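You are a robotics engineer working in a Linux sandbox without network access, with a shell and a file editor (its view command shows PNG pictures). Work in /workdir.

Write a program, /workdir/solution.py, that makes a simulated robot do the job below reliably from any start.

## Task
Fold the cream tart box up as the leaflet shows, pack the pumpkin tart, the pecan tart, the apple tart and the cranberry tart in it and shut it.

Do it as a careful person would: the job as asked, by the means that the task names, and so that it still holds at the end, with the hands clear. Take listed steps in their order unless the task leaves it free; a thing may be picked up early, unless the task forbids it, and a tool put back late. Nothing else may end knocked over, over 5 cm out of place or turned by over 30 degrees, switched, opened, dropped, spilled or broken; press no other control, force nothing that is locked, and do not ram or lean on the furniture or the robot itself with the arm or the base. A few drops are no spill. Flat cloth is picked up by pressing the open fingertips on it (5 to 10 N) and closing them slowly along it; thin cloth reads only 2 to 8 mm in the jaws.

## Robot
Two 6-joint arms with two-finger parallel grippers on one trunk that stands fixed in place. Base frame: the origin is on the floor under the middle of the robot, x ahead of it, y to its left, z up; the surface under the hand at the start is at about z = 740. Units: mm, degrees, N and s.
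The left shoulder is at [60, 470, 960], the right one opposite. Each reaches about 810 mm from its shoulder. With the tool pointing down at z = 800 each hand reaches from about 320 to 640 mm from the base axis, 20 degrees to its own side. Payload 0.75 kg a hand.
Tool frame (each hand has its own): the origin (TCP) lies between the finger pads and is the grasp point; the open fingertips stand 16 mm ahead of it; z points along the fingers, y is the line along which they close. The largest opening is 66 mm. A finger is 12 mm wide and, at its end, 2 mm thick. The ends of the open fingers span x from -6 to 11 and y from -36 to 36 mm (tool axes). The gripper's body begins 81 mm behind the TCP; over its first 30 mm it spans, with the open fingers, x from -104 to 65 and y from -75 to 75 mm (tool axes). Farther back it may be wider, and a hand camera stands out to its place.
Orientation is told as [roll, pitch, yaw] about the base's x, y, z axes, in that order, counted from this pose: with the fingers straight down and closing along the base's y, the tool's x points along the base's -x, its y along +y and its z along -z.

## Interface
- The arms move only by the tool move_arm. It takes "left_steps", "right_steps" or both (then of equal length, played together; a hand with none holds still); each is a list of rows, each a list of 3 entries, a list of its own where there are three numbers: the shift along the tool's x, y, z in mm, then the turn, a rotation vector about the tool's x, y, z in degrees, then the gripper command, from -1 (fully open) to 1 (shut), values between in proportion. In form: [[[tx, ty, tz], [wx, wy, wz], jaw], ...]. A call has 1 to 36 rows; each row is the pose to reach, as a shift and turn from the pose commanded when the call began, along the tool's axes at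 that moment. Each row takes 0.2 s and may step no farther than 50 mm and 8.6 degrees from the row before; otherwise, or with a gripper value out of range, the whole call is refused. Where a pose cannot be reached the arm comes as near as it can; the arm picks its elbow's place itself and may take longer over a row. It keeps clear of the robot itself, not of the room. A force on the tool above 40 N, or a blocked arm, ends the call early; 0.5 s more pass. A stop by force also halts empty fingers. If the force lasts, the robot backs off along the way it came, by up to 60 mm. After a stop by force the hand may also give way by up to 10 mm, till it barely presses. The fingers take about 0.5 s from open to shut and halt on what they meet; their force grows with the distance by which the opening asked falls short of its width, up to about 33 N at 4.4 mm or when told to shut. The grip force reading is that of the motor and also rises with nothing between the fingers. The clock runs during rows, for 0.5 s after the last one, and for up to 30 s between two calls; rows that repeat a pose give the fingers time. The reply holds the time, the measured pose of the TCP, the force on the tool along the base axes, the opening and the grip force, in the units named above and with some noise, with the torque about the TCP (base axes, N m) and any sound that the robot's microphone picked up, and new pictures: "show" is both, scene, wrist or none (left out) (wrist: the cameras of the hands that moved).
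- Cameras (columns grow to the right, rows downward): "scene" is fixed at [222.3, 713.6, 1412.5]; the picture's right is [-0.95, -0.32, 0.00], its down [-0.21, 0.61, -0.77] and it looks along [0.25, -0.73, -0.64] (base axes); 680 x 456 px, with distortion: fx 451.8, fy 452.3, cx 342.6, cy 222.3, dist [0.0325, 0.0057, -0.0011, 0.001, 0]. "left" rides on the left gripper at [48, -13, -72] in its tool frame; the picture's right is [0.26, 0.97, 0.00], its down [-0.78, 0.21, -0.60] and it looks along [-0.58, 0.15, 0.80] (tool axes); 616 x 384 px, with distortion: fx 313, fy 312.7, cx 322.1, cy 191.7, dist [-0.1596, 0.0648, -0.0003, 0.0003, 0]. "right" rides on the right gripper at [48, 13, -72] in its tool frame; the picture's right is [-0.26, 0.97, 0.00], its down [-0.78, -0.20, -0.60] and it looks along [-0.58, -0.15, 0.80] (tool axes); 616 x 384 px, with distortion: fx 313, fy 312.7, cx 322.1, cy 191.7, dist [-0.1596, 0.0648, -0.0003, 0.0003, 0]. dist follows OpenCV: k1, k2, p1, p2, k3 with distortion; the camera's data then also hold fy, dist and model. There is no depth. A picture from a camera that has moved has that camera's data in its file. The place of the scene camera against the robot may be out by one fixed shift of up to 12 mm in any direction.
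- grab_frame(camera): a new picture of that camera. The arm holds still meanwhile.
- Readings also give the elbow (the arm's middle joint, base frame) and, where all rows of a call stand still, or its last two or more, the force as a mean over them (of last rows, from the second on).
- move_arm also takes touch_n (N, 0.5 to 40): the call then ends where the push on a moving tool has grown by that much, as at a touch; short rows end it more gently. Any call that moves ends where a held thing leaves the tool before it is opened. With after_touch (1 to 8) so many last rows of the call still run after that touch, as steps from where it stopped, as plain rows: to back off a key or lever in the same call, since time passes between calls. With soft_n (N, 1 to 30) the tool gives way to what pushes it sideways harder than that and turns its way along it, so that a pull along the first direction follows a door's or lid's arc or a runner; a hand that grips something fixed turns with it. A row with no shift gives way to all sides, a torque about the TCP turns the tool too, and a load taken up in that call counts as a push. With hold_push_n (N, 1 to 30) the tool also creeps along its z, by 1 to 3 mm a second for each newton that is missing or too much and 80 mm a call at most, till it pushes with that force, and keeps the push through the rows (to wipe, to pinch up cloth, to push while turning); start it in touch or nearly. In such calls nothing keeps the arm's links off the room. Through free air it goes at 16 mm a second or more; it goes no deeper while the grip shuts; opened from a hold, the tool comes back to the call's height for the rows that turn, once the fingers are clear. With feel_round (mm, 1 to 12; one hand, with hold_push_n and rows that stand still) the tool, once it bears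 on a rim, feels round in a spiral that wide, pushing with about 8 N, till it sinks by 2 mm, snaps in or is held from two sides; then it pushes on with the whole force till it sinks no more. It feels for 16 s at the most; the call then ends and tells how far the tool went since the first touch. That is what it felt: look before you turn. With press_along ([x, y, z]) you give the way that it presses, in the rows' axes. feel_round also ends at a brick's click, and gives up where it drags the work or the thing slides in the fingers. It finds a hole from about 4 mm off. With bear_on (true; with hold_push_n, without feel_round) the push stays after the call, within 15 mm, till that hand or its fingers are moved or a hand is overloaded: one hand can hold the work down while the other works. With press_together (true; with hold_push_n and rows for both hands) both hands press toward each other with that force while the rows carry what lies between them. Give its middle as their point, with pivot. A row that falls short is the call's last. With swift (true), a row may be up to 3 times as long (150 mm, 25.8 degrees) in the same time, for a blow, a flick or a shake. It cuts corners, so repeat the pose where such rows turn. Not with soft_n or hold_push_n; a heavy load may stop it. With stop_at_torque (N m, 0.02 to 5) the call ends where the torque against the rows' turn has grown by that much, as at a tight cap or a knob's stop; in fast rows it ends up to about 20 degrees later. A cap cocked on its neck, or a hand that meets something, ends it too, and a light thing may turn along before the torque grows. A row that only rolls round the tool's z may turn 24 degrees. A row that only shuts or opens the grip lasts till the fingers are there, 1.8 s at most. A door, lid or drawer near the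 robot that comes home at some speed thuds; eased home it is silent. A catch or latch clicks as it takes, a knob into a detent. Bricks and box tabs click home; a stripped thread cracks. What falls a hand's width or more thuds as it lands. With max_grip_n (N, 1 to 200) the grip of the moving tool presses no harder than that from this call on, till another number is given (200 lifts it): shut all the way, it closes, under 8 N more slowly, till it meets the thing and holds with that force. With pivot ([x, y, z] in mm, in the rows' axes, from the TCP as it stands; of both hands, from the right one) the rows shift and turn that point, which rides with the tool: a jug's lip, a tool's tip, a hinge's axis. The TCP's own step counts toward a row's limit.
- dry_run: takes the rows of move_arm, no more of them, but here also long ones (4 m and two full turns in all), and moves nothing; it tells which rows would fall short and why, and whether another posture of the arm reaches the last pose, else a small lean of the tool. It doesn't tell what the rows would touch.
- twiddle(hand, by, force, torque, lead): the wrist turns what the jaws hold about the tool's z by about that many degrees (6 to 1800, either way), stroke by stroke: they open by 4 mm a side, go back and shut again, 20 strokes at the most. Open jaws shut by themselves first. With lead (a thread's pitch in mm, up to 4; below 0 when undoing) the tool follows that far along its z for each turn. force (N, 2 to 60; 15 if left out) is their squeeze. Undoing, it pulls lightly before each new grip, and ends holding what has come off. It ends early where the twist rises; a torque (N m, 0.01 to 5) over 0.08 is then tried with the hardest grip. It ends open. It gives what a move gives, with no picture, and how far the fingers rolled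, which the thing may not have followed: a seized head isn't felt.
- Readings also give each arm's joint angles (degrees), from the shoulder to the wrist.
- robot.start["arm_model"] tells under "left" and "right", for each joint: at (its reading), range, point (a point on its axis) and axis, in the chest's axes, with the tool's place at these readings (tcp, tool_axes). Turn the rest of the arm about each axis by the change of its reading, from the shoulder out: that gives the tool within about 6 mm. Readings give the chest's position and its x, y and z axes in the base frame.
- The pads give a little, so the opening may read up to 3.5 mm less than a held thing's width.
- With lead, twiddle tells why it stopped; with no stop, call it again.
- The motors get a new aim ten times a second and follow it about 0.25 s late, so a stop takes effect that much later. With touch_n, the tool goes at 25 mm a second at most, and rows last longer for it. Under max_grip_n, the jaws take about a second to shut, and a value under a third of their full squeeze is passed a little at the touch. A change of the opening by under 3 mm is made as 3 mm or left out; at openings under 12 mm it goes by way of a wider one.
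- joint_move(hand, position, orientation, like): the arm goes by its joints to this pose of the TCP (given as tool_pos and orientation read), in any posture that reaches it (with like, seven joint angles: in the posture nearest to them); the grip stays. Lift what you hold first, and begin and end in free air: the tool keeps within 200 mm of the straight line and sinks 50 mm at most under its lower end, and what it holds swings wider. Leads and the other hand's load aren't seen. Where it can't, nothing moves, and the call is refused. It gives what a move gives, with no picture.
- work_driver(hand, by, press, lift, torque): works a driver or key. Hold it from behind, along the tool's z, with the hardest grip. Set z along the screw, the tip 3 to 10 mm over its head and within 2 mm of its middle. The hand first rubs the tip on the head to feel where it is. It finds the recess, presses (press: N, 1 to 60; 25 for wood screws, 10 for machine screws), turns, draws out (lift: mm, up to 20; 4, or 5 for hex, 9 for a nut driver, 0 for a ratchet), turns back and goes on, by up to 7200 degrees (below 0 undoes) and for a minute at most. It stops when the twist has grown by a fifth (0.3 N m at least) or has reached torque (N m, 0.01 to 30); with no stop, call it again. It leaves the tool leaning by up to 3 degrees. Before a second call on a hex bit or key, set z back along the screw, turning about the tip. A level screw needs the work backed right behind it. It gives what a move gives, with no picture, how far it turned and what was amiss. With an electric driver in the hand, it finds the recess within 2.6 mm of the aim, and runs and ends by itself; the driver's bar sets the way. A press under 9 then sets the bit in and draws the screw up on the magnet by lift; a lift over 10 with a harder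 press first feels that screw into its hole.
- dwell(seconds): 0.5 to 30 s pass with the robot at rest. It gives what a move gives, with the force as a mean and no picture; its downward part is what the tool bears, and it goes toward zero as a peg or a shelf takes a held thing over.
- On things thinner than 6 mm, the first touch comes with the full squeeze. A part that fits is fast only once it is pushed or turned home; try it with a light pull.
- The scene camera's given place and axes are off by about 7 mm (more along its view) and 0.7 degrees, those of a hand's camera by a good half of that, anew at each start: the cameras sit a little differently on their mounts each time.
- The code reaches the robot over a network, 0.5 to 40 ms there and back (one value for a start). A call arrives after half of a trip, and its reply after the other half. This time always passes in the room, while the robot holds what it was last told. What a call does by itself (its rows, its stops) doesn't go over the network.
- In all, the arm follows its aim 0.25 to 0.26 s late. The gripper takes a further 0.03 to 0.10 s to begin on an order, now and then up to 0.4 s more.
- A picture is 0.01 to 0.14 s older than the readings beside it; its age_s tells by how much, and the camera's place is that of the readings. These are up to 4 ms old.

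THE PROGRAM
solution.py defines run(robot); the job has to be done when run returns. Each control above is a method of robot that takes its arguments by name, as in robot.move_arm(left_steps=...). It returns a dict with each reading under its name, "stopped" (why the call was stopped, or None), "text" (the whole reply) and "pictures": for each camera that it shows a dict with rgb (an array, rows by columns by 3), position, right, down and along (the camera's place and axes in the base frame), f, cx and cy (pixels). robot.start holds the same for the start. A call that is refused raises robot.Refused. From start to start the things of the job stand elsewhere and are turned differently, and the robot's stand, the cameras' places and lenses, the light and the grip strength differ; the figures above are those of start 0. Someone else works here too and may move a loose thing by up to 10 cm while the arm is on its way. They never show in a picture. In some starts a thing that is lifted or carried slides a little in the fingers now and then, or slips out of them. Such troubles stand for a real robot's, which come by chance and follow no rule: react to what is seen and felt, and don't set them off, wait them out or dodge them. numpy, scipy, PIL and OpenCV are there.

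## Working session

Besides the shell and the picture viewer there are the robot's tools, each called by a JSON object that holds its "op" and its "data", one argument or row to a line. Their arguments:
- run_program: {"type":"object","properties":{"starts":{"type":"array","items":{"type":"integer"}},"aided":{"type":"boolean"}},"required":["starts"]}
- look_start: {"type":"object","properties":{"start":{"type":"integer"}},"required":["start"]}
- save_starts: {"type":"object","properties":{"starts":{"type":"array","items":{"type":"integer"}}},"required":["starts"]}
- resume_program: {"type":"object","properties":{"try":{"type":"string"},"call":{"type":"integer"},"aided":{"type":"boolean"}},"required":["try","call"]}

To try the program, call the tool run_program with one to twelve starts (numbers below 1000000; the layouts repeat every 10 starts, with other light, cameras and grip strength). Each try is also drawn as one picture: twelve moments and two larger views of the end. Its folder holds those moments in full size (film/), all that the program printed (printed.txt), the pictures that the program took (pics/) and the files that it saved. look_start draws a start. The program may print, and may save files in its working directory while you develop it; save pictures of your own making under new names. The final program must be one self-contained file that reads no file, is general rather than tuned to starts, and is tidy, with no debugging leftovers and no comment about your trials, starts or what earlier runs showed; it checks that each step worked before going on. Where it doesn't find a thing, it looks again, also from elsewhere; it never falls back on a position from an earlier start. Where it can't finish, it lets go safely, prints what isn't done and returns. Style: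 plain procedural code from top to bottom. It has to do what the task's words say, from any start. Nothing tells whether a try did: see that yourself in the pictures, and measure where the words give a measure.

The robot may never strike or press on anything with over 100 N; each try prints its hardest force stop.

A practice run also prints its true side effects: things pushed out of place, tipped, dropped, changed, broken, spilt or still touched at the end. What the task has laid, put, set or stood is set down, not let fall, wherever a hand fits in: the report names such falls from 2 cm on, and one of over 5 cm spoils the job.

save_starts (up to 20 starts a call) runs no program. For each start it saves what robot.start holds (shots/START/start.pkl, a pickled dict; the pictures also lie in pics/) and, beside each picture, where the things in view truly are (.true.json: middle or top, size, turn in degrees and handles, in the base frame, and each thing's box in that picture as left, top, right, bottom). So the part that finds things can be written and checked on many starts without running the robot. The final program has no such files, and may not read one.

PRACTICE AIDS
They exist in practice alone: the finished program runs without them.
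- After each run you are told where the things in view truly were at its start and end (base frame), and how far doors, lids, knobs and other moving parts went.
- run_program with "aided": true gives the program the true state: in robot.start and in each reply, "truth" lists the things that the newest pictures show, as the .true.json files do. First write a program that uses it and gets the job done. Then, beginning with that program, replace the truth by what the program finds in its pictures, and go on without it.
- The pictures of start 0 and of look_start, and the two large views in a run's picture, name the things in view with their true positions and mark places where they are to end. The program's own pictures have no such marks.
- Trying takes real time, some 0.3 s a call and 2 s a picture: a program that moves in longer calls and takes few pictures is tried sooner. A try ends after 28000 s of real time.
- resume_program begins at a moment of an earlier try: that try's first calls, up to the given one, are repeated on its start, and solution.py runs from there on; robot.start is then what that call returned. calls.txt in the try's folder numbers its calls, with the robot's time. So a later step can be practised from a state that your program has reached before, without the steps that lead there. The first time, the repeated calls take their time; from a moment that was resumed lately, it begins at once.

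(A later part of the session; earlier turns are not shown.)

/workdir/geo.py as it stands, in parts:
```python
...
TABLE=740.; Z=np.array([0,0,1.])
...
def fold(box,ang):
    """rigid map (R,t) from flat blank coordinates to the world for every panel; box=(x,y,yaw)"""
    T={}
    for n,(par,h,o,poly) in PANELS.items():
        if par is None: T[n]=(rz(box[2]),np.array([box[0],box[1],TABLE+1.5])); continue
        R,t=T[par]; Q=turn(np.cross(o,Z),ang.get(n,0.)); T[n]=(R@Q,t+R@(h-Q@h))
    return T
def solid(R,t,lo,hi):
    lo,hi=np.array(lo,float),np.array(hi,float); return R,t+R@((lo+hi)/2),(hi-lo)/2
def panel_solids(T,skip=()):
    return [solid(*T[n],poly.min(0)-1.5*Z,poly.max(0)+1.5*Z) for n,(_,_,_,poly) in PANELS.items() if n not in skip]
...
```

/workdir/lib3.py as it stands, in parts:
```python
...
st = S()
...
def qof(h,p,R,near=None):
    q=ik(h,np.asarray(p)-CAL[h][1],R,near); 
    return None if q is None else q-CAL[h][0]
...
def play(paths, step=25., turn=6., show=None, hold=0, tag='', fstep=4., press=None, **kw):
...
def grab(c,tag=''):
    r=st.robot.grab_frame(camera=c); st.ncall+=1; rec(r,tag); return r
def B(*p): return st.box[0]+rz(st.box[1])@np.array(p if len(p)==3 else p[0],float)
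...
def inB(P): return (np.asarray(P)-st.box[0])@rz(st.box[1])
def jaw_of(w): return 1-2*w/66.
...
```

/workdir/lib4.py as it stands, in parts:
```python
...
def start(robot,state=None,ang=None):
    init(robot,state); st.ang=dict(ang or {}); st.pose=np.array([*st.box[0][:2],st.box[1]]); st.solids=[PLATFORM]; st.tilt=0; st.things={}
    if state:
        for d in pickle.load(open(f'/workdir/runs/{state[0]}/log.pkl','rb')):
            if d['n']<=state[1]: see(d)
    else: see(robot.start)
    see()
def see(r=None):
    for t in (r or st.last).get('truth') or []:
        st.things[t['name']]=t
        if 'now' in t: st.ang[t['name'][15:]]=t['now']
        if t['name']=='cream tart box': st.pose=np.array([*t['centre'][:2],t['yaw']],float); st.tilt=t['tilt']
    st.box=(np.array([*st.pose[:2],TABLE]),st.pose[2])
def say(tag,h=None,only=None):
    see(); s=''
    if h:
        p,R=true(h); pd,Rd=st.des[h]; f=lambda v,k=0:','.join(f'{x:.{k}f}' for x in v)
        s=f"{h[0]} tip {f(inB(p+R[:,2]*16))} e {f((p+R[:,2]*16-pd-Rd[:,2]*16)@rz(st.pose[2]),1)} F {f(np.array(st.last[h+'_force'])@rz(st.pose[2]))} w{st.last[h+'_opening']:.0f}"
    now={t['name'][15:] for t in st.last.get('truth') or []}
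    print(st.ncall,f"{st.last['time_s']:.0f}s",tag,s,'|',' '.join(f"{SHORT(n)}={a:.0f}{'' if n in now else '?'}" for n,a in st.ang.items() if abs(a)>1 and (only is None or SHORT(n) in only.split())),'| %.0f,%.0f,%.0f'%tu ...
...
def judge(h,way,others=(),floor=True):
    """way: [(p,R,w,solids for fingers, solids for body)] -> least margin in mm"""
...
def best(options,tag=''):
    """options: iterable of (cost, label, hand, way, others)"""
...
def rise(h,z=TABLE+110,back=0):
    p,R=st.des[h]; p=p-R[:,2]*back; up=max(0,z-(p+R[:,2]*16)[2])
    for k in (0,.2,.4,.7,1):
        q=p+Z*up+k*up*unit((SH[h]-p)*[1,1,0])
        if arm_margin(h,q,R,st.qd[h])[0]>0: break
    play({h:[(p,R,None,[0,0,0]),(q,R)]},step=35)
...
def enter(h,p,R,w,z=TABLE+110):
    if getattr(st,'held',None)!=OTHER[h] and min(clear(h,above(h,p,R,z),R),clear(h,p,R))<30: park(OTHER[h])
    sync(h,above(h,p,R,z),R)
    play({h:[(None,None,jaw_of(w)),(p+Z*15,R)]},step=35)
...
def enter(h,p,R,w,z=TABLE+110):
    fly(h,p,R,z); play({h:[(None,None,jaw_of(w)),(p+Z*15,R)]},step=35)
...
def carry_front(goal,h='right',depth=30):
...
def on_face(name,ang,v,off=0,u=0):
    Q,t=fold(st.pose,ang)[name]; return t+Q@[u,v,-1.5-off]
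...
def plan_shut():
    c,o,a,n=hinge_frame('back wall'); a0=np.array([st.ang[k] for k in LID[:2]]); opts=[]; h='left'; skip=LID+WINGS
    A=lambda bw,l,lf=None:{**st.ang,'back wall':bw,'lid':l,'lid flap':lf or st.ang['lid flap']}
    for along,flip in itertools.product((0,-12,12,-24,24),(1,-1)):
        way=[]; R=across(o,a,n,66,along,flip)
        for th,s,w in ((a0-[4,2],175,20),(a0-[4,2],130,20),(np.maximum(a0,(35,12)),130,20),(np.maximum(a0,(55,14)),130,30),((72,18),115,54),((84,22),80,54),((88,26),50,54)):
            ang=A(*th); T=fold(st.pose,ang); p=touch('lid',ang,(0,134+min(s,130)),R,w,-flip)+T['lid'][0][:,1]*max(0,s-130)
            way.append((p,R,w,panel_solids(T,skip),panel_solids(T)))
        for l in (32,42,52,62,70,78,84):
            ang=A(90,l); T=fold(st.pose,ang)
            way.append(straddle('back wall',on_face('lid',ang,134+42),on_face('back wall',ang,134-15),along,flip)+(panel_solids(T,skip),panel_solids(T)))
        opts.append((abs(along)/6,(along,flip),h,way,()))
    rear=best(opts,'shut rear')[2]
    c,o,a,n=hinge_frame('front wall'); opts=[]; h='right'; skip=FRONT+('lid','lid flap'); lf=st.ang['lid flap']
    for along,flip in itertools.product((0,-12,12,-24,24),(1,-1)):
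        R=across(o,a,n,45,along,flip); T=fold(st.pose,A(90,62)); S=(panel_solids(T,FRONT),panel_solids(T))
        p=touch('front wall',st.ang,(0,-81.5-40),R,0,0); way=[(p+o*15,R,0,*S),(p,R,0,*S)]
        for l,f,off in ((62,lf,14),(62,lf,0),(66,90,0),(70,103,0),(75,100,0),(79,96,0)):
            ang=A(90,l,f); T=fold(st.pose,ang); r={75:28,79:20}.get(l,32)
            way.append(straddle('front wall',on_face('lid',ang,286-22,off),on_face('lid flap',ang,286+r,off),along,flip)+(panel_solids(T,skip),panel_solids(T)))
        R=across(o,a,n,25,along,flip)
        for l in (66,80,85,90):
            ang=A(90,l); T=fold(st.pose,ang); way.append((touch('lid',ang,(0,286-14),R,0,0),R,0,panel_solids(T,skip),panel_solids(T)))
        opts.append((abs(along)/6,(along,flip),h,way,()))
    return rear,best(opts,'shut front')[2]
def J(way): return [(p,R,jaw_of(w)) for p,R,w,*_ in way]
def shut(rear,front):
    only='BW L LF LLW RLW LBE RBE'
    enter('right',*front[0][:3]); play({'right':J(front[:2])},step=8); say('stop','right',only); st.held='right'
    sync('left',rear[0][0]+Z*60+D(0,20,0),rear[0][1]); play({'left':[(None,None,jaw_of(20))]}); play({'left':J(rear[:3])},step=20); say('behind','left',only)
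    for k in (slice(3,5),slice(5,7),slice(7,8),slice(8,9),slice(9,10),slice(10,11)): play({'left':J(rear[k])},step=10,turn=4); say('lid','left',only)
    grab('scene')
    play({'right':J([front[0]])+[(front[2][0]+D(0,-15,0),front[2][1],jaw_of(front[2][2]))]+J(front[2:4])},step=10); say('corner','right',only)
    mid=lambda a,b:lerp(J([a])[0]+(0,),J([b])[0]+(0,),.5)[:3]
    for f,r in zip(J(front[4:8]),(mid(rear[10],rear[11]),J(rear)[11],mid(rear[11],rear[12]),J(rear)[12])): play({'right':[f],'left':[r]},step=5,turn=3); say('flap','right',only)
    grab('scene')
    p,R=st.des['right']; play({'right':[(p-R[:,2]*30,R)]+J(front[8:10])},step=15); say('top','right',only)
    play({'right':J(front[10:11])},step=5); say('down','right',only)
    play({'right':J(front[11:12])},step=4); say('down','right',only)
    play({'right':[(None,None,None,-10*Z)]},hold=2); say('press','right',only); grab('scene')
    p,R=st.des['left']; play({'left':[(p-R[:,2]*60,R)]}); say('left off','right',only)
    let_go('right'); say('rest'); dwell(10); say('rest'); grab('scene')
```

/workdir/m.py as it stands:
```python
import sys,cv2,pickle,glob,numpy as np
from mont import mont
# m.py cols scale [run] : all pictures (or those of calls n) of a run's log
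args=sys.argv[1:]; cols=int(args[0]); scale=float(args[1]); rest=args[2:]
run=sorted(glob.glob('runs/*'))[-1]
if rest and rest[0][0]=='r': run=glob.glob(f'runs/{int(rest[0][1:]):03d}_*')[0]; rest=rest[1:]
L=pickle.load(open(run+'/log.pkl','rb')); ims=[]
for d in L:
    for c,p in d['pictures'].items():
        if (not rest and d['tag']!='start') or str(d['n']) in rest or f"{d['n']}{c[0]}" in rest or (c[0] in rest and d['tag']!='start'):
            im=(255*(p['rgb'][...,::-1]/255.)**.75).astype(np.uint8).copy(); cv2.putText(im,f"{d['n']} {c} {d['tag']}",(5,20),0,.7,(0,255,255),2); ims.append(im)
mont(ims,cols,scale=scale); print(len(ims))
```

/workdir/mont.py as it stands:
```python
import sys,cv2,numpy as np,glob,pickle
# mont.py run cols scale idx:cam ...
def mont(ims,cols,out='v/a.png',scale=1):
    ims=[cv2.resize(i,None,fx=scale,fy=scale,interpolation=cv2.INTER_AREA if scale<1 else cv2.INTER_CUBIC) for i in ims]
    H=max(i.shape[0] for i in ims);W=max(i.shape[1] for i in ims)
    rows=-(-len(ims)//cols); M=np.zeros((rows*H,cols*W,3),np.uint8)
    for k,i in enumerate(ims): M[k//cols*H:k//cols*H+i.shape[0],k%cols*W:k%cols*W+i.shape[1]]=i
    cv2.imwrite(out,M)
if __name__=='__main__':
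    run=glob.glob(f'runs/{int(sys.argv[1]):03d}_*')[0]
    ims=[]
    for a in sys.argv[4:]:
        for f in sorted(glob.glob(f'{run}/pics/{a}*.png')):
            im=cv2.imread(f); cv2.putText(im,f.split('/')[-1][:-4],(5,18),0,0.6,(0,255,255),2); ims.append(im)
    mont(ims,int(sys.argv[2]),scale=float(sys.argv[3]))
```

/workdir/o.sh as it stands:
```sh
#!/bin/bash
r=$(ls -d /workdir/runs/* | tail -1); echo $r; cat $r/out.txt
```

View /workdir/v/a.png

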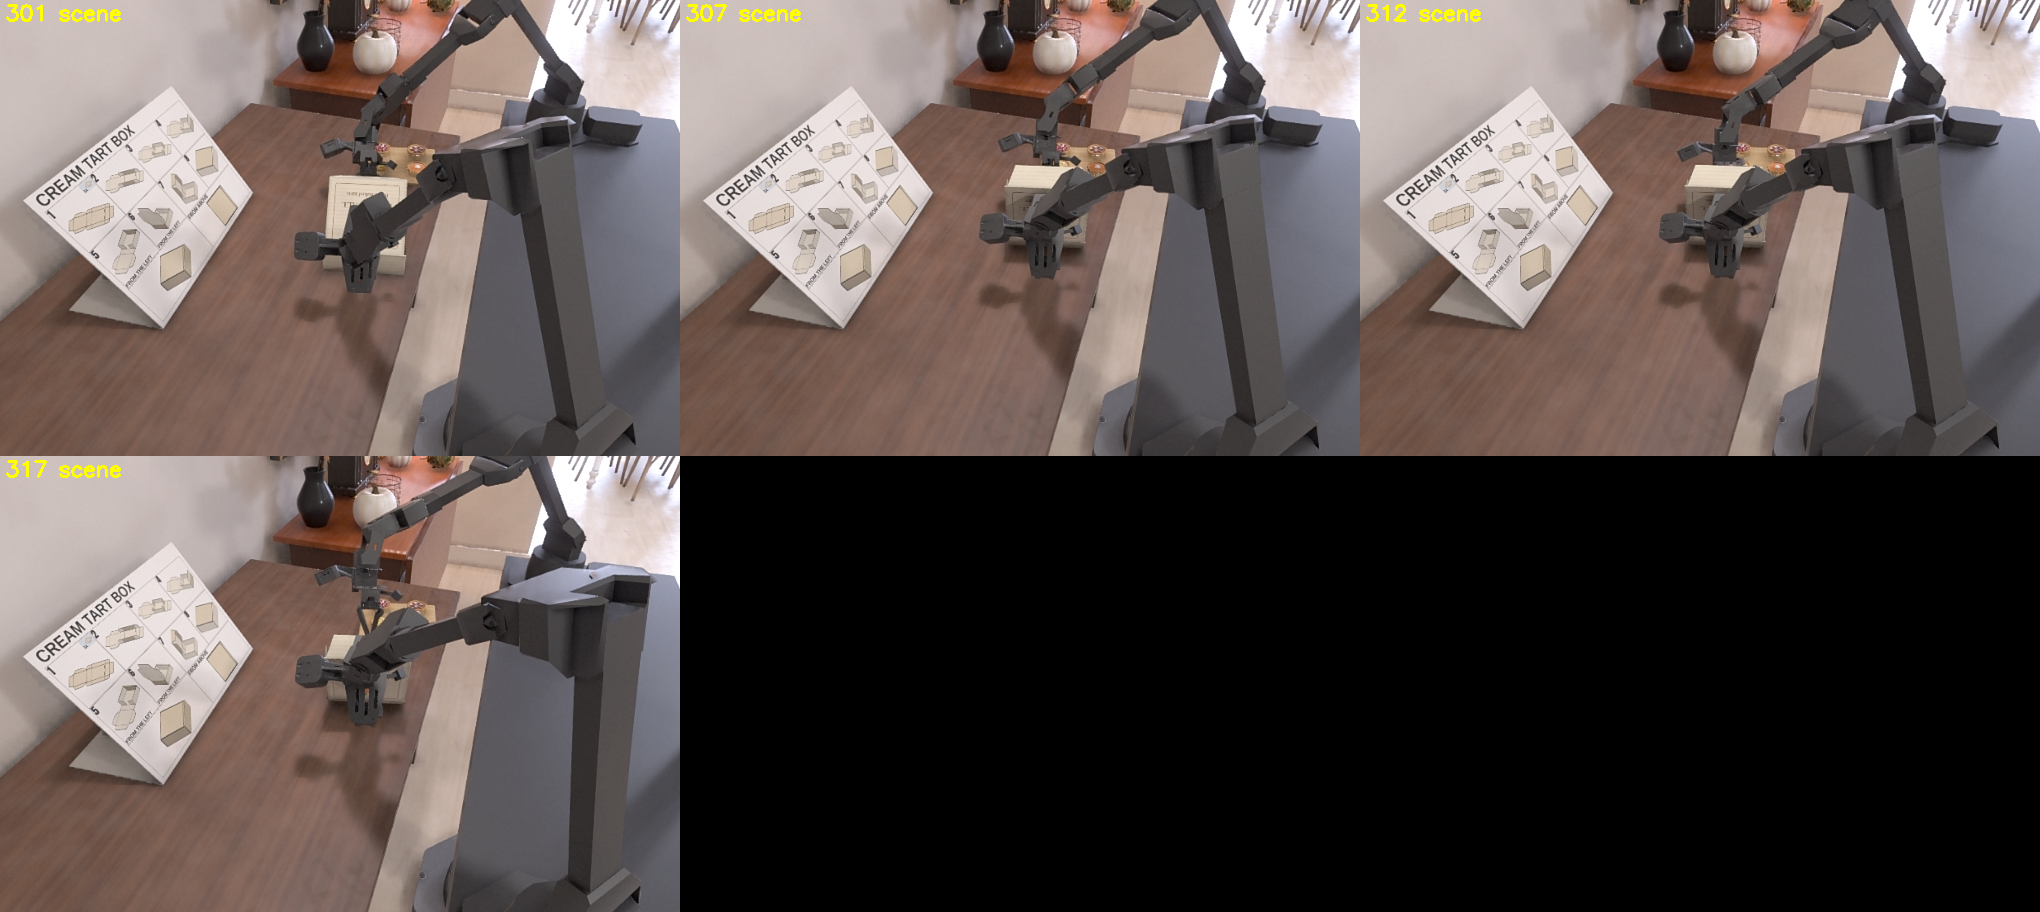

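```bash
cd /workdir; cat >> lib4.py <<'E'
TARTS=('pumpkin','pecan','apple','cranberry')
def tart_gap(P,c,r=26,hh=10):
    d=np.column_stack([np.hypot(*(P[:,:2]-c[:2]).T)-r,np.abs(P[:,2]-c[2])-hh])
    return (np.linalg.norm(np.maximum(d,0),axis=1)+np.minimum(d.max(1),0)).min()
def disc_solids(c): return [solid(rz(a),np.array(c,float),(-24,-11,-10),(24,11,10)) for a in (0,45,90,135)]
def tart_pose(c,az,lean,low=-3):
    R=rz(az)@ry(-lean)@R0; return np.asarray(c,float)+Z*low-R@[2.5,0,11],R
def plan_tart(c,others,slots,placed,h='right'):
    S=panel_solids(fold(st.pose,st.ang)); Sp=S+[s for k in placed for s in disc_solids(k)]; So=[s for k in others for s in disc_solids(k)]; top=None
    for lean in (0,-10,10,-20,20,-28,28,-35,35):
        def opts(cs_,Sx,w):
            for k,cc in enumerate(cs_):
                for az in range(-180,180,10):
                    p,R=tart_pose(cc,az,lean); yield (k*.01+abs(qof(h,p,R)[5])/40 if qof(h,p,R) is not None else 99,(k,az,lean),h,[(p,R,w,Sx,Sx),(p+Z*30,R,w,Sx,Sx),(p+Z*70,R,w,Sx,Sx)],())
        try: a=best(opts([c],So,66),'take'); b=best(opts(slots[:1],Sp,58),'put')
        except RuntimeError: continue
        if min(judge(h,a[2]),judge(h,b[2]))>5: return a[2],b[2]
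    raise RuntimeError('no plan')
def pack(h='right',N=4):
    see(); C=[np.array(st.things[n+' tart']['centre'],float) for n in TARTS]; placed=[]
    for i,(u,v) in enumerate(((28.5,29.5),(-28.5,29.5),(28.5,-27),(-28.5,-27))):
        see(); c=B(u,v,13); a,b=plan_tart(C[i],C[i+1:],[c],placed)
        enter(h,*a[0][:3],TABLE+90); play({h:[a[0][:2]]},step=8); r=play({h:[(None,None,1)]},max_grip_n=N,hold=1); print('grip',r[h+'_opening'],r[h+'_finger_force'])
        w=r[h+'_opening']; play({h:[a[2][:2]]},step=15); r=play({h:[b[2][:2]]},step=25,turn=7); print('carried',r[h+'_opening'],r[h+'_finger_force'])
        play({h:[b[1][:2],(b[0][0]+Z*1.5,b[0][1])]},step=8,hold=1); say('down',h,''); print([t for t in st.last['truth'] if t['name']==TARTS[i]+' tart'])
        play({h:[(None,None,jaw_of(w+7))]},hold=1); play({h:[b[2][:2]]},step=12,show='wrist'); placed.append(c); see(); t=st.things[TARTS[i]+' tart']; print(inB(t['centre']),t['tilt'])
E
python - <<'E'
s=open('/workdir/lib4.py').read()
s=s.replace("on_face('back wall',ang,134-15),along","on_face('back wall',ang,134-15,4),along").replace("for l in (32,42,52,62,70,78,84):","for l in (32,42,52,60,66):")
s=s.replace("for k in (slice(3,5),slice(5,7),slice(7,8),slice(8,9),slice(9,10),slice(10,11)):","for k in (slice(3,5),slice(5,7),slice(7,8),slice(8,9),slice(9,10),slice(10,11),slice(11,12)):")
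s=s.replace("""    for f,r in zip(J(front[4:8]),(mid(rear[10],rear[11]),J(rear)[11],mid(rear[11],rear[12]),J(rear)[12])): play({'right':[f],'left':[r]},step=5,turn=3); say('flap','right',only)""","""    for f in J(front[4:8]): play({'right':[f]},step=5,turn=3); say('flap','right',only)""")
s=s.replace("((62,lf,14),(62,lf,0),(66,90,0),(70,103,0),(75,100,0),(79,96,0))","((64,lf,14),(66,lf,0),(68,90,0),(70,103,0),(75,100,0),(79,96,0))")
open('/workdir/lib4.py','w').write(s)
E
cat > solution.py <<'E'
import sys; sys.path.insert(0,'/workdir')
from lib4 import *
@guard
def run(robot):
    start(robot,('061_start0',288)); say('start'); h='right'
    carry_front((415,-45,15)); play({h:[(None,None,None,[0,0,0])]},fstep=13); play({h:[(None,None,jaw_of(30))]},hold=1); rise(h,back=30); st.held=None; say('free')
    pack(); grab('scene'); say('packed')
E
```

```text
(no output)
```

{"op": "resume_program", "data": {
  "try": "061_start0",
  "call": 288,
  "aided": true
}}

```text
start 0: the program ran to its end; ended at 807 s after 9 calls; force stops 0; side effects: none; picture: runs/063_start0/film.png
truly, at the start (base frame, mm): cream tart box middle [425.0, 19.0, 741.0], turned 13.0 degrees; pumpkin tart middle [360.0, -273.0, 762.0], turned -77.0 degrees; cream tart box inside top [424.0, 21.0, 743.0], turned 13.0 degrees; pecan tart middle [379.0, -356.0, 762.0], turned -37.0 degrees; apple tart middle [454.0, -252.0, 762.0], turned 3.0 degrees; cranberry tart middle [472.0, -335.0, 762.0], turned 43.0 degrees; cream tart box left side middle [321.0, -5.0, 741.0], turned to 0.0 degrees (shut 90.0, open 0.0); cream tart box left front ear middle [345.0, -110.0, 741.0], turned to -0.0 degrees (shut 90.0, open 0.0); cream tart box left back ear middle [296.0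, 99.0, 741.0], turned to 0.0 degrees (shut 90.0, open 0.0); cream tart box front wall middle [449.0, -85.0, 741.0], turned to -0.0 degrees (shut 90.0, open 0.0); cream tart box back wall middle [400.0, 124.0, 741.0], turned to -0.0 degrees (shut 90.0, open 0.0); cream tart box wall top middle [456.0, -113.0, 741.0], turned to -0.0 degrees (shut 90.0, open 0.0); cream tart box inner wall middle [463.0, -141.0, 741.0], turned to -0.0 degrees (shut 90.0, open 0.0); cream tart box left lid wing middle [282.0, 204.0, 741.0], turned to 0.0 degrees (shut 90.0, open 0.0); serving board middle [416.0, -304.0, 746.0], turned -77.0 degrees; cream tart box right side middle [529.0, 44.0, 741.0], turned to -0.0 degrees (shut 90.0, open 0.0)
truly, at the end (base frame, mm): cream tart box middle [417.0, -43.0, 741.0], turned 15.0 degrees; pumpkin tart middle [360.0, -273.0, 762.0], turned -77.0 degrees; cream tart box inside top [416.0, -42.0, 743.0], turned 15.0 degrees; pecan tart middle [379.0, -356.0, 762.0], turned -37.0 degrees; apple tart middle [454.0, -252.0, 762.0], turned 3.0 degrees; cranberry tart middle [472.0, -335.0, 762.0], turned 43.0 degrees; cream tart box wall top middle [437.0, -119.0, 793.0], turned to 79.7 degrees (shut 90.0, open 0.0); cream tart box inner wall middle [436.0, -115.0, 769.0], turned to 99.3 degrees (shut 90.0, open 0.0); cream tart box front wall middle [438.0, -122.0, 767.0], turned to 89.5 degrees (shut 90.0, open 0.0); cream tart box right front ear middle [488.0, -105.0, 767.0], turned to 89.6 degrees (shut 90.0, open 0.0); cream tart box left side middle [338.0, -65.0, 767.0], turned to 90.1 degrees (shut 90.0, open 0.0); cream tart box right side middle [496.0, -22.0, 767.0], turned to 90.1 degrees (shut 90.0, open 0.0); cream tart box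 lid flap middle [349.0, 209.0, 851.0], turned to 69.8 degrees (shut 90.0, open 0.0); cream tart box right back ear middle [448.0, 46.0, 767.0], turned to 90.3 degrees (shut 90.0, open 0.0); cream tart box left back ear middle [345.0, 19.0, 767.0], turned to 88.2 degrees (shut 90.0, open 0.0); cream tart box back wall middle [389.0, 59.0, 749.0], turned to 16.9 degrees (shut 90.0, open 0.0)
truly, parts that move: cream tart box left side turns from 90 (shut) to 0 (open) degrees: 0 at the start, 0 to 90.1 on the way, 90.1 at the end; cream tart box left front ear turns from 90 (shut) to 0 (open) degrees: -0 at the start, -0 to -0 on the way, -0 at the end; cream tart box left back ear turns from 90 (shut) to 0 (open) degrees: 0 at the start, 0 to 88.4 on the way, 88.2 at the end; cream tart box front wall turns from 90 (shut) to 0 (open) degrees: -0 at the start, -0 to 89.8 on the way, 89.5 at the end; cream tart box back wall turns from 90 (shut) to 0 (open) degrees: -0 at the start, -0 to 16.9 on the way, 16.9 at the end; cream tart box wall top turns from 90 (shut) to 0 (open) degrees: -0 at the start, -0 to 80 on the way, 79.7 at the end; cream tart box inner wall turns from 90 (shut) to 0 (open) degrees: -0 at the start, -0 to 100.4 on the way, 99.3 at the end; cream tart box left lid wing turns from 90 (shut) to 0 (open) degrees: 0 at the start, 0 to 89.6 on the way, 89.6 at the end
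```

```bash
cd /workdir; ./o.sh; python m.py 3 1
```

```text
/workdir/runs/063_start0
288 794s start  | IW=100 FW=90 WT=79 RFE=90 LF=70 LS=90 RS=90 L=13 RLW=88 LLW=90 LBE=88 RBE=90 BW=16? | 401,29,15 
   plan carry right (0, 0, 1) margin 30 
292 800s gripped r tip 2,-78,21 e -0.7,-0.7,-1.1 F -1,-1,5 w8 | IW=100 FW=90 WT=80 RFE=90 LF=70 LS=90 RS=90 L=12 RLW=88 LLW=90? LBE=88 RBE=90 BW=16 | 401,28,15 
294 804s moved r tip 3,-78,22 e -0.8,-0.3,-1.0 F -1,-1,8 w8 | IW=100 FW=90 WT=80 RFE=90 LF=70 LS=90 RS=90 L=12? RLW=88 LLW=90? LBE=88 RBE=90 BW=16 | 414,-46,15 
297 807s free  | IW=99 FW=90 WT=80 RFE=90 LF=70 LS=90 RS=90 L=12? RLW=88 LLW=90? LBE=88 RBE=90 BW=17 | 417,-43,15 
Traceback (most recent call last):
  File "/workdir/lib3.py", line 130, in run
    try: f(robot)
         ~^^^^^^^
  File "solution.py", line 7, in run
    pack(); grab('scene'); say('packed')
    ~~~~^^
  File "/workdir/lib4.py", line 453, in pack
    see(); C=[np.array(st.things[n+' tart']['centre'],float) for n in TARTS]; placed=[]
                       ~~~~~~~~~^^^^^^^^^^^
KeyError: 'apple tart'Traceback (most recent call last):
  File "/workdir/m.py", line 12, in <module>
    mont(ims,cols,scale=scale); print(len(ims))
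    ~~~~^^^^^^^^^^^^^^^^^^^^^^
  File "/workdir/mont.py", line 5, in mont
    H=max(i.shape[0] for i in ims);W=max(i.shape[1] for i in ims)
ValueError: max() iterable argument is empty
```

```bash
cd /workdir; cat > solution.py <<'E'
import sys; sys.path.insert(0,'/workdir')
from lib4 import *
@guard
def run(robot):
    start(robot,('063_start0',297)); say('start'); h='right'
    st.things.update({'apple tart':{'centre':[454,-252,762]},'cranberry tart':{'centre':[472,-335,762]}})
    pack(); grab('scene'); say('packed')
E
```

```text
(no output)
```

{"op": "resume_program", "data": {
  "try": "063_start0",
  "call": 297,
  "aided": true
}}

```text
start 0: the program ran to its end; ended at 807 s after 0 calls; force stops 0; side effects: none; picture: runs/064_start0/film.png
truly, at the start (base frame, mm): cream tart box middle [425.0, 19.0, 741.0], turned 13.0 degrees; pumpkin tart middle [360.0, -273.0, 762.0], turned -77.0 degrees; cream tart box inside top [424.0, 21.0, 743.0], turned 13.0 degrees; pecan tart middle [379.0, -356.0, 762.0], turned -37.0 degrees; apple tart middle [454.0, -252.0, 762.0], turned 3.0 degrees; cranberry tart middle [472.0, -335.0, 762.0], turned 43.0 degrees; cream tart box left side middle [321.0, -5.0, 741.0], turned to 0.0 degrees (shut 90.0, open 0.0); cream tart box left front ear middle [345.0, -110.0, 741.0], turned to -0.0 degrees (shut 90.0, open 0.0); cream tart box left back ear middle [296.0, 99.0, 741.0], turned to 0.0 degrees (shut 90.0, open 0.0); cream tart box front wall middle [449.0, -85.0, 741.0], turned to -0.0 degrees (shut 90.0, open 0.0); cream tart box back wall middle [400.0, 124.0, 741.0], turned to -0.0 degrees (shut 90.0, open 0.0); cream tart box wall top middle [456.0, -113.0, 741.0], turned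 to -0.0 degrees (shut 90.0, open 0.0); cream tart box inner wall middle [463.0, -141.0, 741.0], turned to -0.0 degrees (shut 90.0, open 0.0); cream tart box left lid wing middle [282.0, 204.0, 741.0], turned to 0.0 degrees (shut 90.0, open 0.0); serving board middle [416.0, -304.0, 746.0], turned -77.0 degrees; cream tart box right side middle [529.0, 44.0, 741.0], turned to -0.0 degrees (shut 90.0, open 0.0)
truly, at the end (base frame, mm): cream tart box middle [417.0, -43.0, 741.0], turned 15.0 degrees; pumpkin tart middle [360.0, -273.0, 762.0], turned -77.0 degrees; cream tart box inside top [416.0, -42.0, 743.0], turned 15.0 degrees; pecan tart middle [379.0, -356.0, 762.0], turned -37.0 degrees; apple tart middle [454.0, -252.0, 762.0], turned 3.0 degrees; cranberry tart middle [472.0, -335.0, 762.0], turned 43.0 degrees; cream tart box wall top middle [437.0, -119.0, 793.0], turned to 79.7 degrees (shut 90.0, open 0.0); cream tart box inner wall middle [436.0, -115.0, 769.0], turned to 99.3 degrees (shut 90.0, open 0.0); cream tart box front wall middle [438.0, -122.0, 767.0], turned to 89.5 degrees (shut 90.0, open 0.0); cream tart box right front ear middle [488.0, -105.0, 767.0], turned to 89.6 degrees (shut 90.0, open 0.0); cream tart box left side middle [338.0, -65.0, 767.0], turned to 90.1 degrees (shut 90.0, open 0.0); cream tart box right side middle [496.0, -22.0, 767.0], turned to 90.1 degrees (shut 90.0, open 0.0); cream tart box lid flap middle [349.0, 209.0, 851.0], turned to 69.8 degrees (shut 90.0, open 0.0); cream tart box right back ear middle [448.0, 46.0, 767.0], turned to 90.3 degrees (shut 90.0, open 0.0); cream tart box left back ear middle [345.0, 19.0, 767.0], turned to 88.2 degrees (shut 90.0, open 0.0); cream tart box back wall middle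 [389.0, 59.0, 749.0], turned to 16.9 degrees (shut 90.0, open 0.0)
truly, parts that move: cream tart box left side turns from 90 (shut) to 0 (open) degrees: 0 at the start, 0 to 90.1 on the way, 90.1 at the end; cream tart box left front ear turns from 90 (shut) to 0 (open) degrees: -0 at the start, -0 to -0 on the way, -0 at the end; cream tart box left back ear turns from 90 (shut) to 0 (open) degrees: 0 at the start, 0 to 88.4 on the way, 88.2 at the end; cream tart box front wall turns from 90 (shut) to 0 (open) degrees: -0 at the start, -0 to 89.8 on the way, 89.5 at the end; cream tart box back wall turns from 90 (shut) to 0 (open) degrees: -0 at the start, -0 to 16.9 on the way, 16.9 at the end; cream tart box wall top turns from 90 (shut) to 0 (open) degrees: -0 at the start, -0 to 80 on the way, 79.7 at the end; cream tart box inner wall turns from 90 (shut) to 0 (open) degrees: -0 at the start, -0 to 100.4 on the way, 99.3 at the end; cream tart box left lid wing turns from 90 (shut) to 0 (open) degrees: 0 at the start, 0 to 89.6 on the way, 89.6 at the end
```

```bash
cd /workdir; ./o.sh | cut -c1-200; python m.py 3 1
```

```text
/workdir/runs/064_start0
297 807s start  | WT=80 IW=99 FW=90 RFE=90 LF=70 LS=90 RS=90 RLW=88 LBE=88 RBE=90 L=12? LLW=90? BW=17 | 417,-43,15 
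   plan take right (0, 30, 0) margin 30 
   plan put right (0, -110, 0) margin -5 {'reach': (-1, 2), 'finger': (4, 0), 'q2': (-5, 0)}
   plan take right (0, 30, -10) margin 30 
   plan put right (0, -70, -10) margin 2 {'finger': (2, 0)}
   plan take right (0, -20, 10) margin 30 
   plan put right (0, 50, 10) margin 2 {'finger': (2, 0)}
   plan take right (0, 30, -20) margin 30 
   plan put right (0, 160, -20) margin 1 {'body': (2, 0), 'finger': (1, 0)}
   plan take right (0, -30, 20) margin 30 
   plan put right (0, 50, 20) margin 1 {'finger': (1, 0)}
   plan take right (0, 30, -28) margin 30 
   plan put right (0, -80, -28) margin 0 {'body': (7, 0), 'finger': (0, 0)}
   plan take right (0, -20, 28) margin 30 
   plan put right (0, 50, 28) margin 0 {'body': (13, 0), 'finger': (0, 0)}
   plan take right (0, 50, -35) margin 30 
   plan put right (0, -80, -35) margin -1 {'body': (2, 0), 'finger': (-1, 0)}
   plan take right (0, -30, 35) margin 30 
   plan put right (0, 50, 35) margin -1 {'body': (2, 0), 'finger': (-1, 0), 'sing': (6, 0)}
Traceback (most recent call last):
  File "/workdir/lib3.py", line 130, in run
    try: f(robot)
         ~^^^^^^^
  File "solution.py", line 7, in run
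    pack(); grab('scene'); say('packed')
    ~~~~^^
  File "/workdir/lib4.py", line 455, in pack
    see(); c=B(u,v,13); a,b=plan_tart(C[i],C[i+1:],[c],placed)
                            ~~~~~~~~~^^^^^^^^^^^^^^^^^^^^^^^^^
  File "/workdir/lib4.py", line 451, in plan_tart
    raise RuntimeError('no plan')
RuntimeError: no planTraceback (most recent call last):
  File "/workdir/m.py", line 12, in <module>
    mont(ims,cols,scale=scale); print(len(ims))
    ~~~~^^^^^^^^^^^^^^^^^^^^^^
  File "/workdir/mont.py", line 5, in mont
    H=max(i.shape[0] for i in ims);W=max(i.shape[1] for i in ims)
ValueError: max() iterable argument is empty
```

```bash
cd /workdir; python - <<'E'
s=open('/workdir/lib4.py').read()
s=s.replace("def tart_pose(c,az,lean,low=-3):","def tart_pose(c,az,lean,low=1):").replace("opts(slots[:1],Sp,58)","opts(slots[:1],Sp,56)").replace("min(judge(h,a[2]),judge(h,b[2]))>5","min(judge(h,a[2]),judge(h,b[2]))>2").replace("jaw_of(w+7)","jaw_of(w+6)")
s=s.replace("enter(h,*a[0][:3],TABLE+90); play({h:[a[0][:2]]},step=8)","enter(h,*a[0][:3],TABLE+90); play({h:[a[0][:2]]},step=8,show='wrist')")
open('/workdir/lib4.py','w').write(s)
E
```

```text
(no output)
```

{"op": "resume_program", "data": {
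  "try": "063_start0",
  "call": 297,
  "aided": true
}}

```text
start 0: the program ran to its end; ended at 877 s after 37 calls; force stops 0; side effects: tart pecan was dropped, not set down; tart apple was dropped, not set down; pumpkin tart was let fall 4 cm into its place; pecan tart was let fall 6 cm into its place; apple tart was let fall 5 cm into its place; cranberry tart was let fall 3 cm into its place; picture: runs/065_start0/film.png
truly, at the start (base frame, mm): cream tart box middle [425.0, 19.0, 741.0], turned 13.0 degrees; pumpkin tart middle [360.0, -273.0, 762.0], turned -77.0 degrees; cream tart box inside top [424.0, 21.0, 743.0], turned 13.0 degrees; pecan tart middle [379.0, -356.0, 762.0], turned -37.0 degrees; apple tart middle [454.0, -252.0, 762.0], turned 3.0 degrees; cranberry tart middle [472.0, -335.0, 762.0], turned 43.0 degrees; cream tart box left side middle [321.0, -5.0, 741.0], turned to 0.0 degrees (shut 90.0, open 0.0); cream tart box left front ear middle [345.0, -110.0, 741.0], turned to -0.0 degrees (shut 90.0, open 0.0); cream tart box left back ear middle [296.0, 99.0, 741.0], turned to 0.0 degrees (shut 90.0, open 0.0); cream tart box front wall middle [449.0, -85.0, 741.0], turned to -0.0 degrees (shut 90.0, open 0.0); cream tart box back wall middle [400.0, 124.0, 741.0], turned to -0.0 degrees (shut 90.0, open 0.0); cream tart box wall top middle [456.0, -113.0, 741.0], turned to -0.0 degrees (shut 90.0, open 0.0); cream tart box inner wall middle [463.0, -141.0, 741.0], turned to -0.0 degrees (shut 90.0, open 0.0); cream tart box left lid wing middle [282.0, 204.0, 741.0], turned to 0.0 degrees (shut 90.0, open 0.0); serving board middle [416.0, -304.0, 746.0], turned -77.0 degrees; cream tart box right side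 middle [529.0, 44.0, 741.0], turned to -0.0 degrees (shut 90.0, open 0.0)
truly, at the end (base frame, mm): cream tart box middle [417.0, -43.0, 741.0], turned 15.0 degrees; cream tart box inside top [416.0, -42.0, 743.0], turned 15.0 degrees; apple tart middle [452.0, -55.0, 753.0], turned 129.0 degrees; cranberry tart middle [397.0, -74.0, 753.0], turned 95.0 degrees; cream tart box wall top middle [437.0, -119.0, 793.0], turned to 79.7 degrees (shut 90.0, open 0.0); cream tart box inner wall middle [436.0, -115.0, 769.0], turned to 99.3 degrees (shut 90.0, open 0.0); cream tart box left side middle [338.0, -65.0, 767.0], turned to 90.1 degrees (shut 90.0, open 0.0); cream tart box front wall middle [438.0, -122.0, 767.0], turned to 89.5 degrees (shut 90.0, open 0.0); cream tart box right front ear middle [488.0, -105.0, 767.0], turned to 89.6 degrees (shut 90.0, open 0.0); cream tart box left back ear middle [345.0, 19.0, 767.0], turned to 88.2 degrees (shut 90.0, open 0.0); cream tart box right side middle [496.0, -22.0, 767.0], turned to 90.1 degrees (shut 90.0, open 0.0); cream tart box right back ear middle [448.0, 46.0, 767.0], turned to 90.3 degrees (shut 90.0, open 0.0); cream tart box back wall middle [389.0, 59.0, 749.0], turned to 16.9 degrees (shut 90.0, open 0.0); cream tart box lid flap middle [349.0, 209.0, 851.0], turned to 69.8 degrees (shut 90.0, open 0.0); cream tart box left lid wing middle [293.0, 121.0, 812.0], turned to 89.6 degrees (shut 90.0, open 0.0); cream tart box lid middle [365.0, 147.0, 794.0], turned to 12.2 degrees (shut 90.0, open 0.0)
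truly, parts that move: cream tart box left side turns from 90 (shut) to 0 (open) degrees: 0 at the start, 0 to 90.1 on the way, 90.1 at the end; cream tart box left front ear turns from 90 (shut) to 0 (open) degrees: -0 at the start, -0 to 89.6 on the way, 89.6 at the end; cream tart box left back ear turns from 90 (shut) to 0 (open) degrees: 0 at the start, 0 to 88.2 on the way, 88.2 at the end; cream tart box front wall turns from 90 (shut) to 0 (open) degrees: -0 at the start, -0 to 89.5 on the way, 89.5 at the end; cream tart box back wall turns from 90 (shut) to 0 (open) degrees: -0 at the start, -0 to 16.9 on the way, 16.9 at the end; cream tart box wall top turns from 90 (shut) to 0 (open) degrees: -0 at the start, -0 to 79.7 on the way, 79.7 at the end; cream tart box inner wall turns from 90 (shut) to 0 (open) degrees: -0 at the start, -0 to 99.3 on the way, 99.3 at the end; cream tart box left lid wing turns from 90 (shut) to 0 (open) degrees: 0 at the start, 0 to 89.6 on the way, 89.6 at the end
```

```bash
cd /workdir; ./o.sh | cut -c1-200; python m.py 3 1
```

```text
/workdir/runs/065_start0
297 807s start  | WT=80 IW=99 FW=90 RFE=90 LF=70 LS=90 RS=90 RLW=88? LBE=88 RBE=90 L=12? LLW=90? BW=17 | 417,-43,15 
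   plan take right (0, 30, 0) margin 30 
   plan put right (0, -110, 0) margin -4 {'reach': (-2, 2), 'finger': (12, 0), 'q2': (-4, 0)}
   plan take right (0, 30, -10) margin 30 
   plan put right (0, -80, -10) margin 10 {'finger': (10, 0)}
grip 44.5 7.9
carried 42.9 4.7
304 821s down r tip 27,28,9 e -1.2,-0.2,-1.3 F 1,1,2 w43 |  | 417,-43,15 
[{'name': 'pumpkin tart', 'centre': [436.0, -10.0, 755.0], 'size': [52.0, 52.0, 20.0], 'yaw': 173.0, 'tilt': 1, 'foot_top_z': [744.0, 765.0]}]
[26.2 28.2 85. ] 1
   plan take right (0, 20, 0) margin 30 
   plan put right (0, -20, 0) margin 12 {'finger': (12, 0)}
grip 45.0 0.0
carried 44.2 3.2
313 839s down r tip -27,27,10 e -0.6,-1.0,-0.8 F -0,1,1 w44 |  | 417,-43,15 
[{'name': 'pecan tart', 'centre': [384.0, -24.0, 755.0], 'size': [52.0, 52.0, 20.0], 'yaw': -76.0, 'tilt': 1, 'foot_top_z': [745.0, 765.0]}]
[-27.   26.9  84. ] 0
   plan take right (0, 20, 0) margin 30 
   plan put right (0, 140, 0) margin 12 {'finger': (12, 0)}
grip 44.7 9.1
carried 43.9 4.2
322 857s down r tip 26,-24,9 e -1.3,1.0,-1.1 F 1,1,2 w44 |  | 417,-43,15 
[{'name': 'apple tart', 'centre': [449.0, -60.0, 756.0], 'size': [52.0, 52.0, 20.0], 'yaw': 124.0, 'tilt': 1, 'foot_top_z': [745.0, 766.0]}]
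[ 30.7 -20.6  13. ] 0
   plan take right (0, 10, 0) margin 30 
   plan put right (0, 60, 0) margin 8 {'finger': (8, 0)}
grip 44.5 0.5
carried 43.9 2.6
331 874s down r tip -28,-25,10 e -1.5,0.7,-0.8 F 0,-0,1 w44 |  | 417,-43,15 
[{'name': 'cranberry tart', 'centre': [397.0, -72.0, 757.0], 'size': [52.0, 52.0, 20.0], 'yaw': 93.0, 'tilt': 0, 'foot_top_z': [747.0, 767.0]}]
[-27.3 -24.8  13. ] 0
334 876s packed  | WT=80 IW=99 FW=90 RFE=90 LF=70 LS=90 RS=90 RLW=88? LBE=88 RBE=90 L=12? LLW=90? BW=17 LFE=90? | 417,-43,15 
9
```

View /workdir/v/a.png

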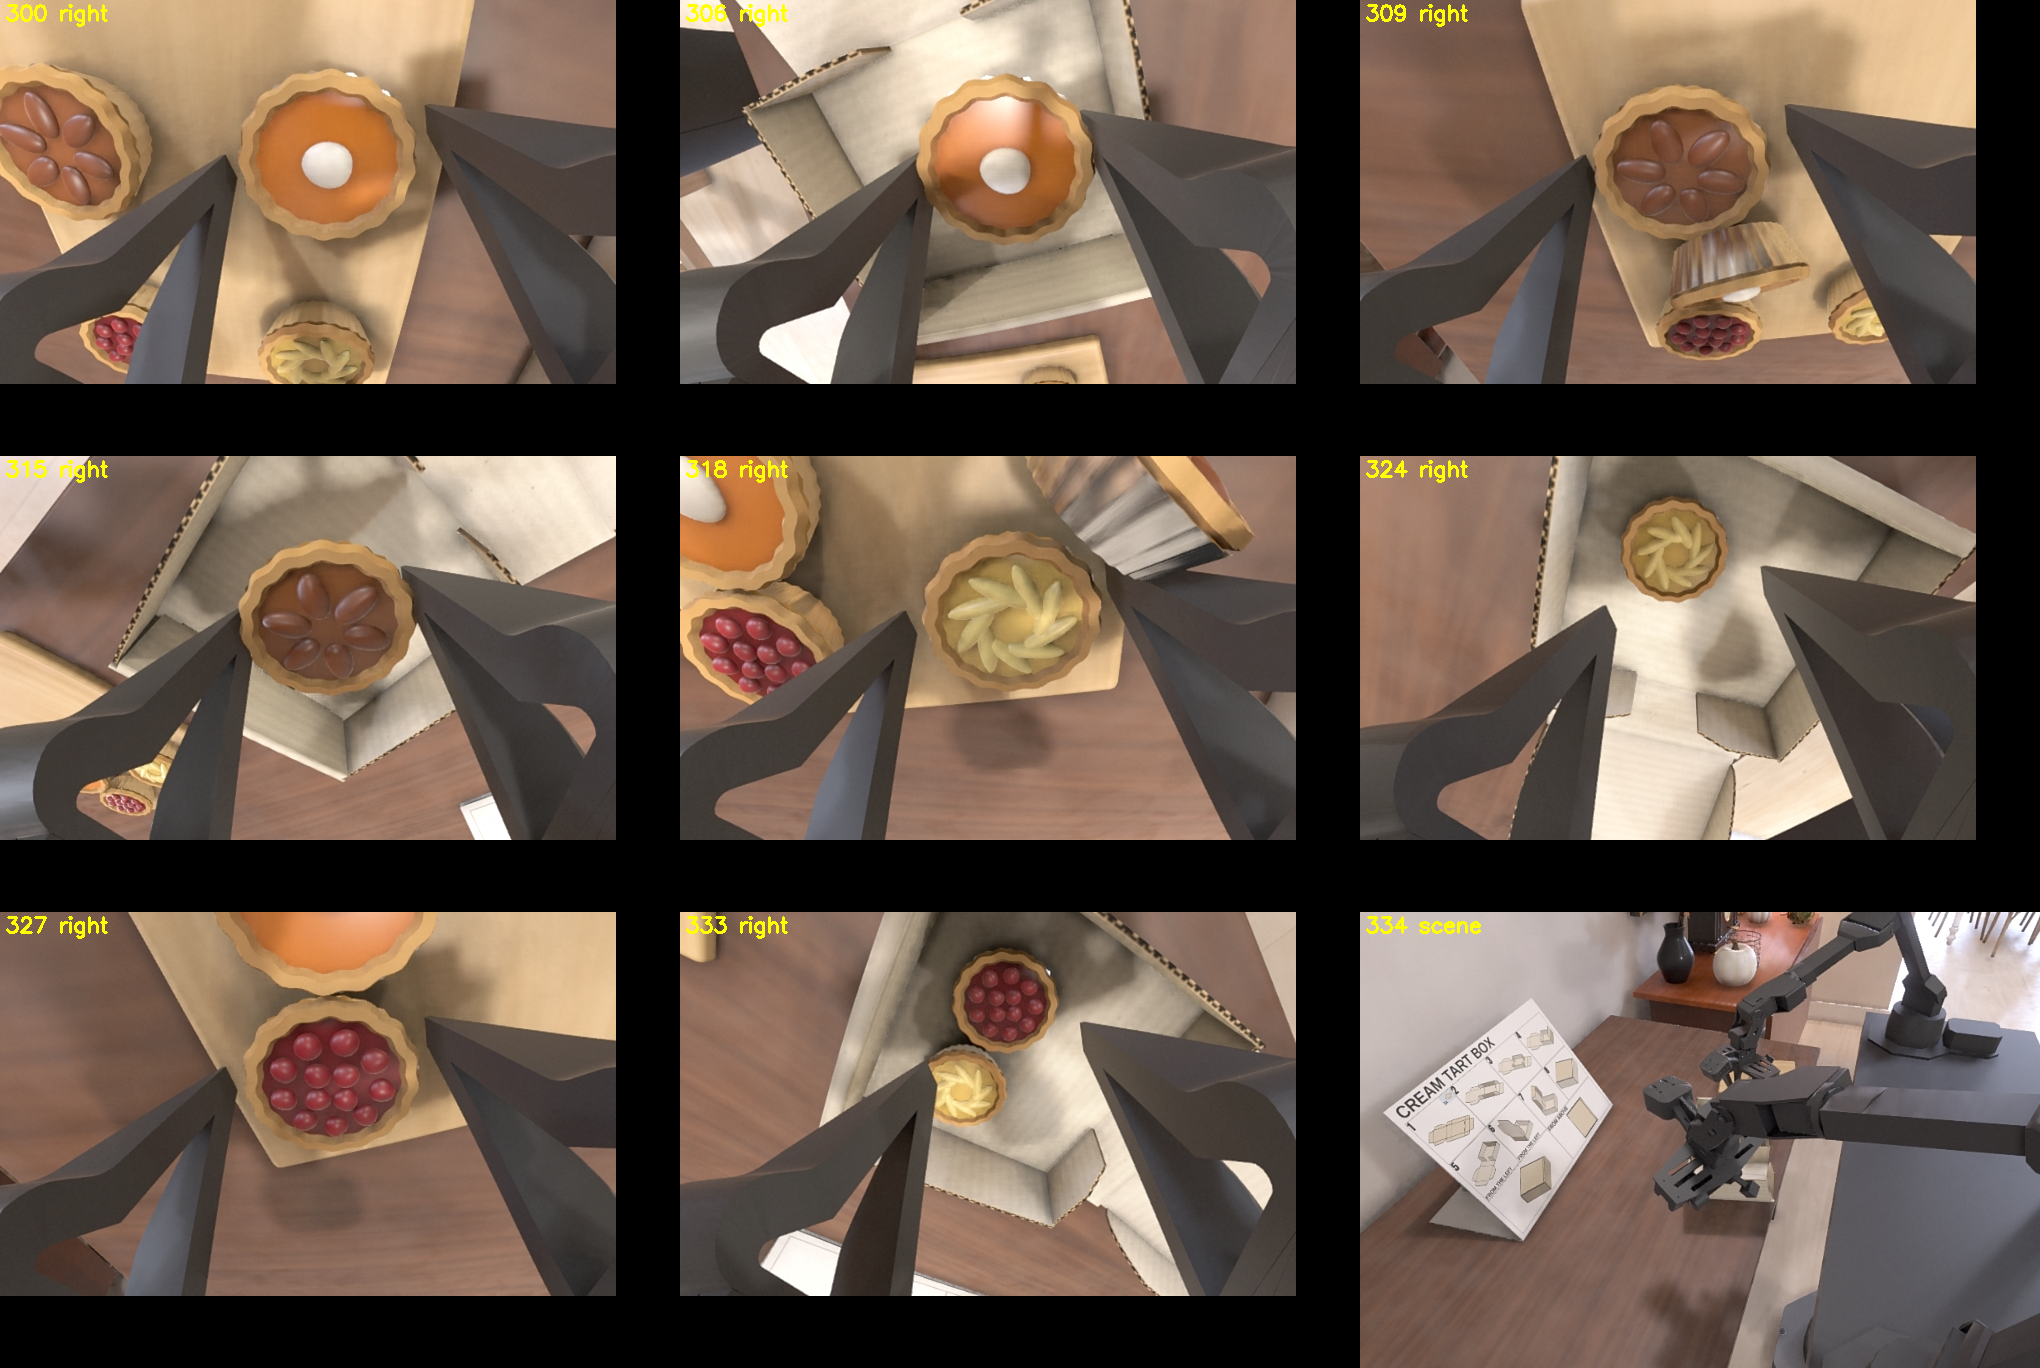

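```bash
cd /workdir; python - <<'E'
s=open('/workdir/lib4.py').read()
s=s.replace("opts(slots[:1],Sp,56)","opts(slots[:1],Sp,58)").replace("play({h:[(None,None,jaw_of(w+6))]},hold=1); play(","r=play({h:[(None,None,jaw_of(58))]},hold=2); print('open',r[h+'_opening']); play(").replace("(b[0][0]+Z*1.5,b[0][1])]","(b[0][0]-Z*.5,b[0][1])]").replace("step=8,show='wrist'); r=play","step=8); r=play")
open('/workdir/lib4.py','w').write(s)
E
cat > solution.py <<'E'
import sys; sys.path.insert(0,'/workdir')
from lib4 import *
@guard
def run(robot):
    start(robot,('063_start0',297)); say('start'); h='right'
    st.things.update({'apple tart':{'centre':[454,-252,762]},'cranberry tart':{'centre':[472,-335,762]}})
    pack(); play({h:[(None,None,-1)]},max_grip_n=200); say('packed'); shut(*plan_shut())
E
```

```text
(no output)
```

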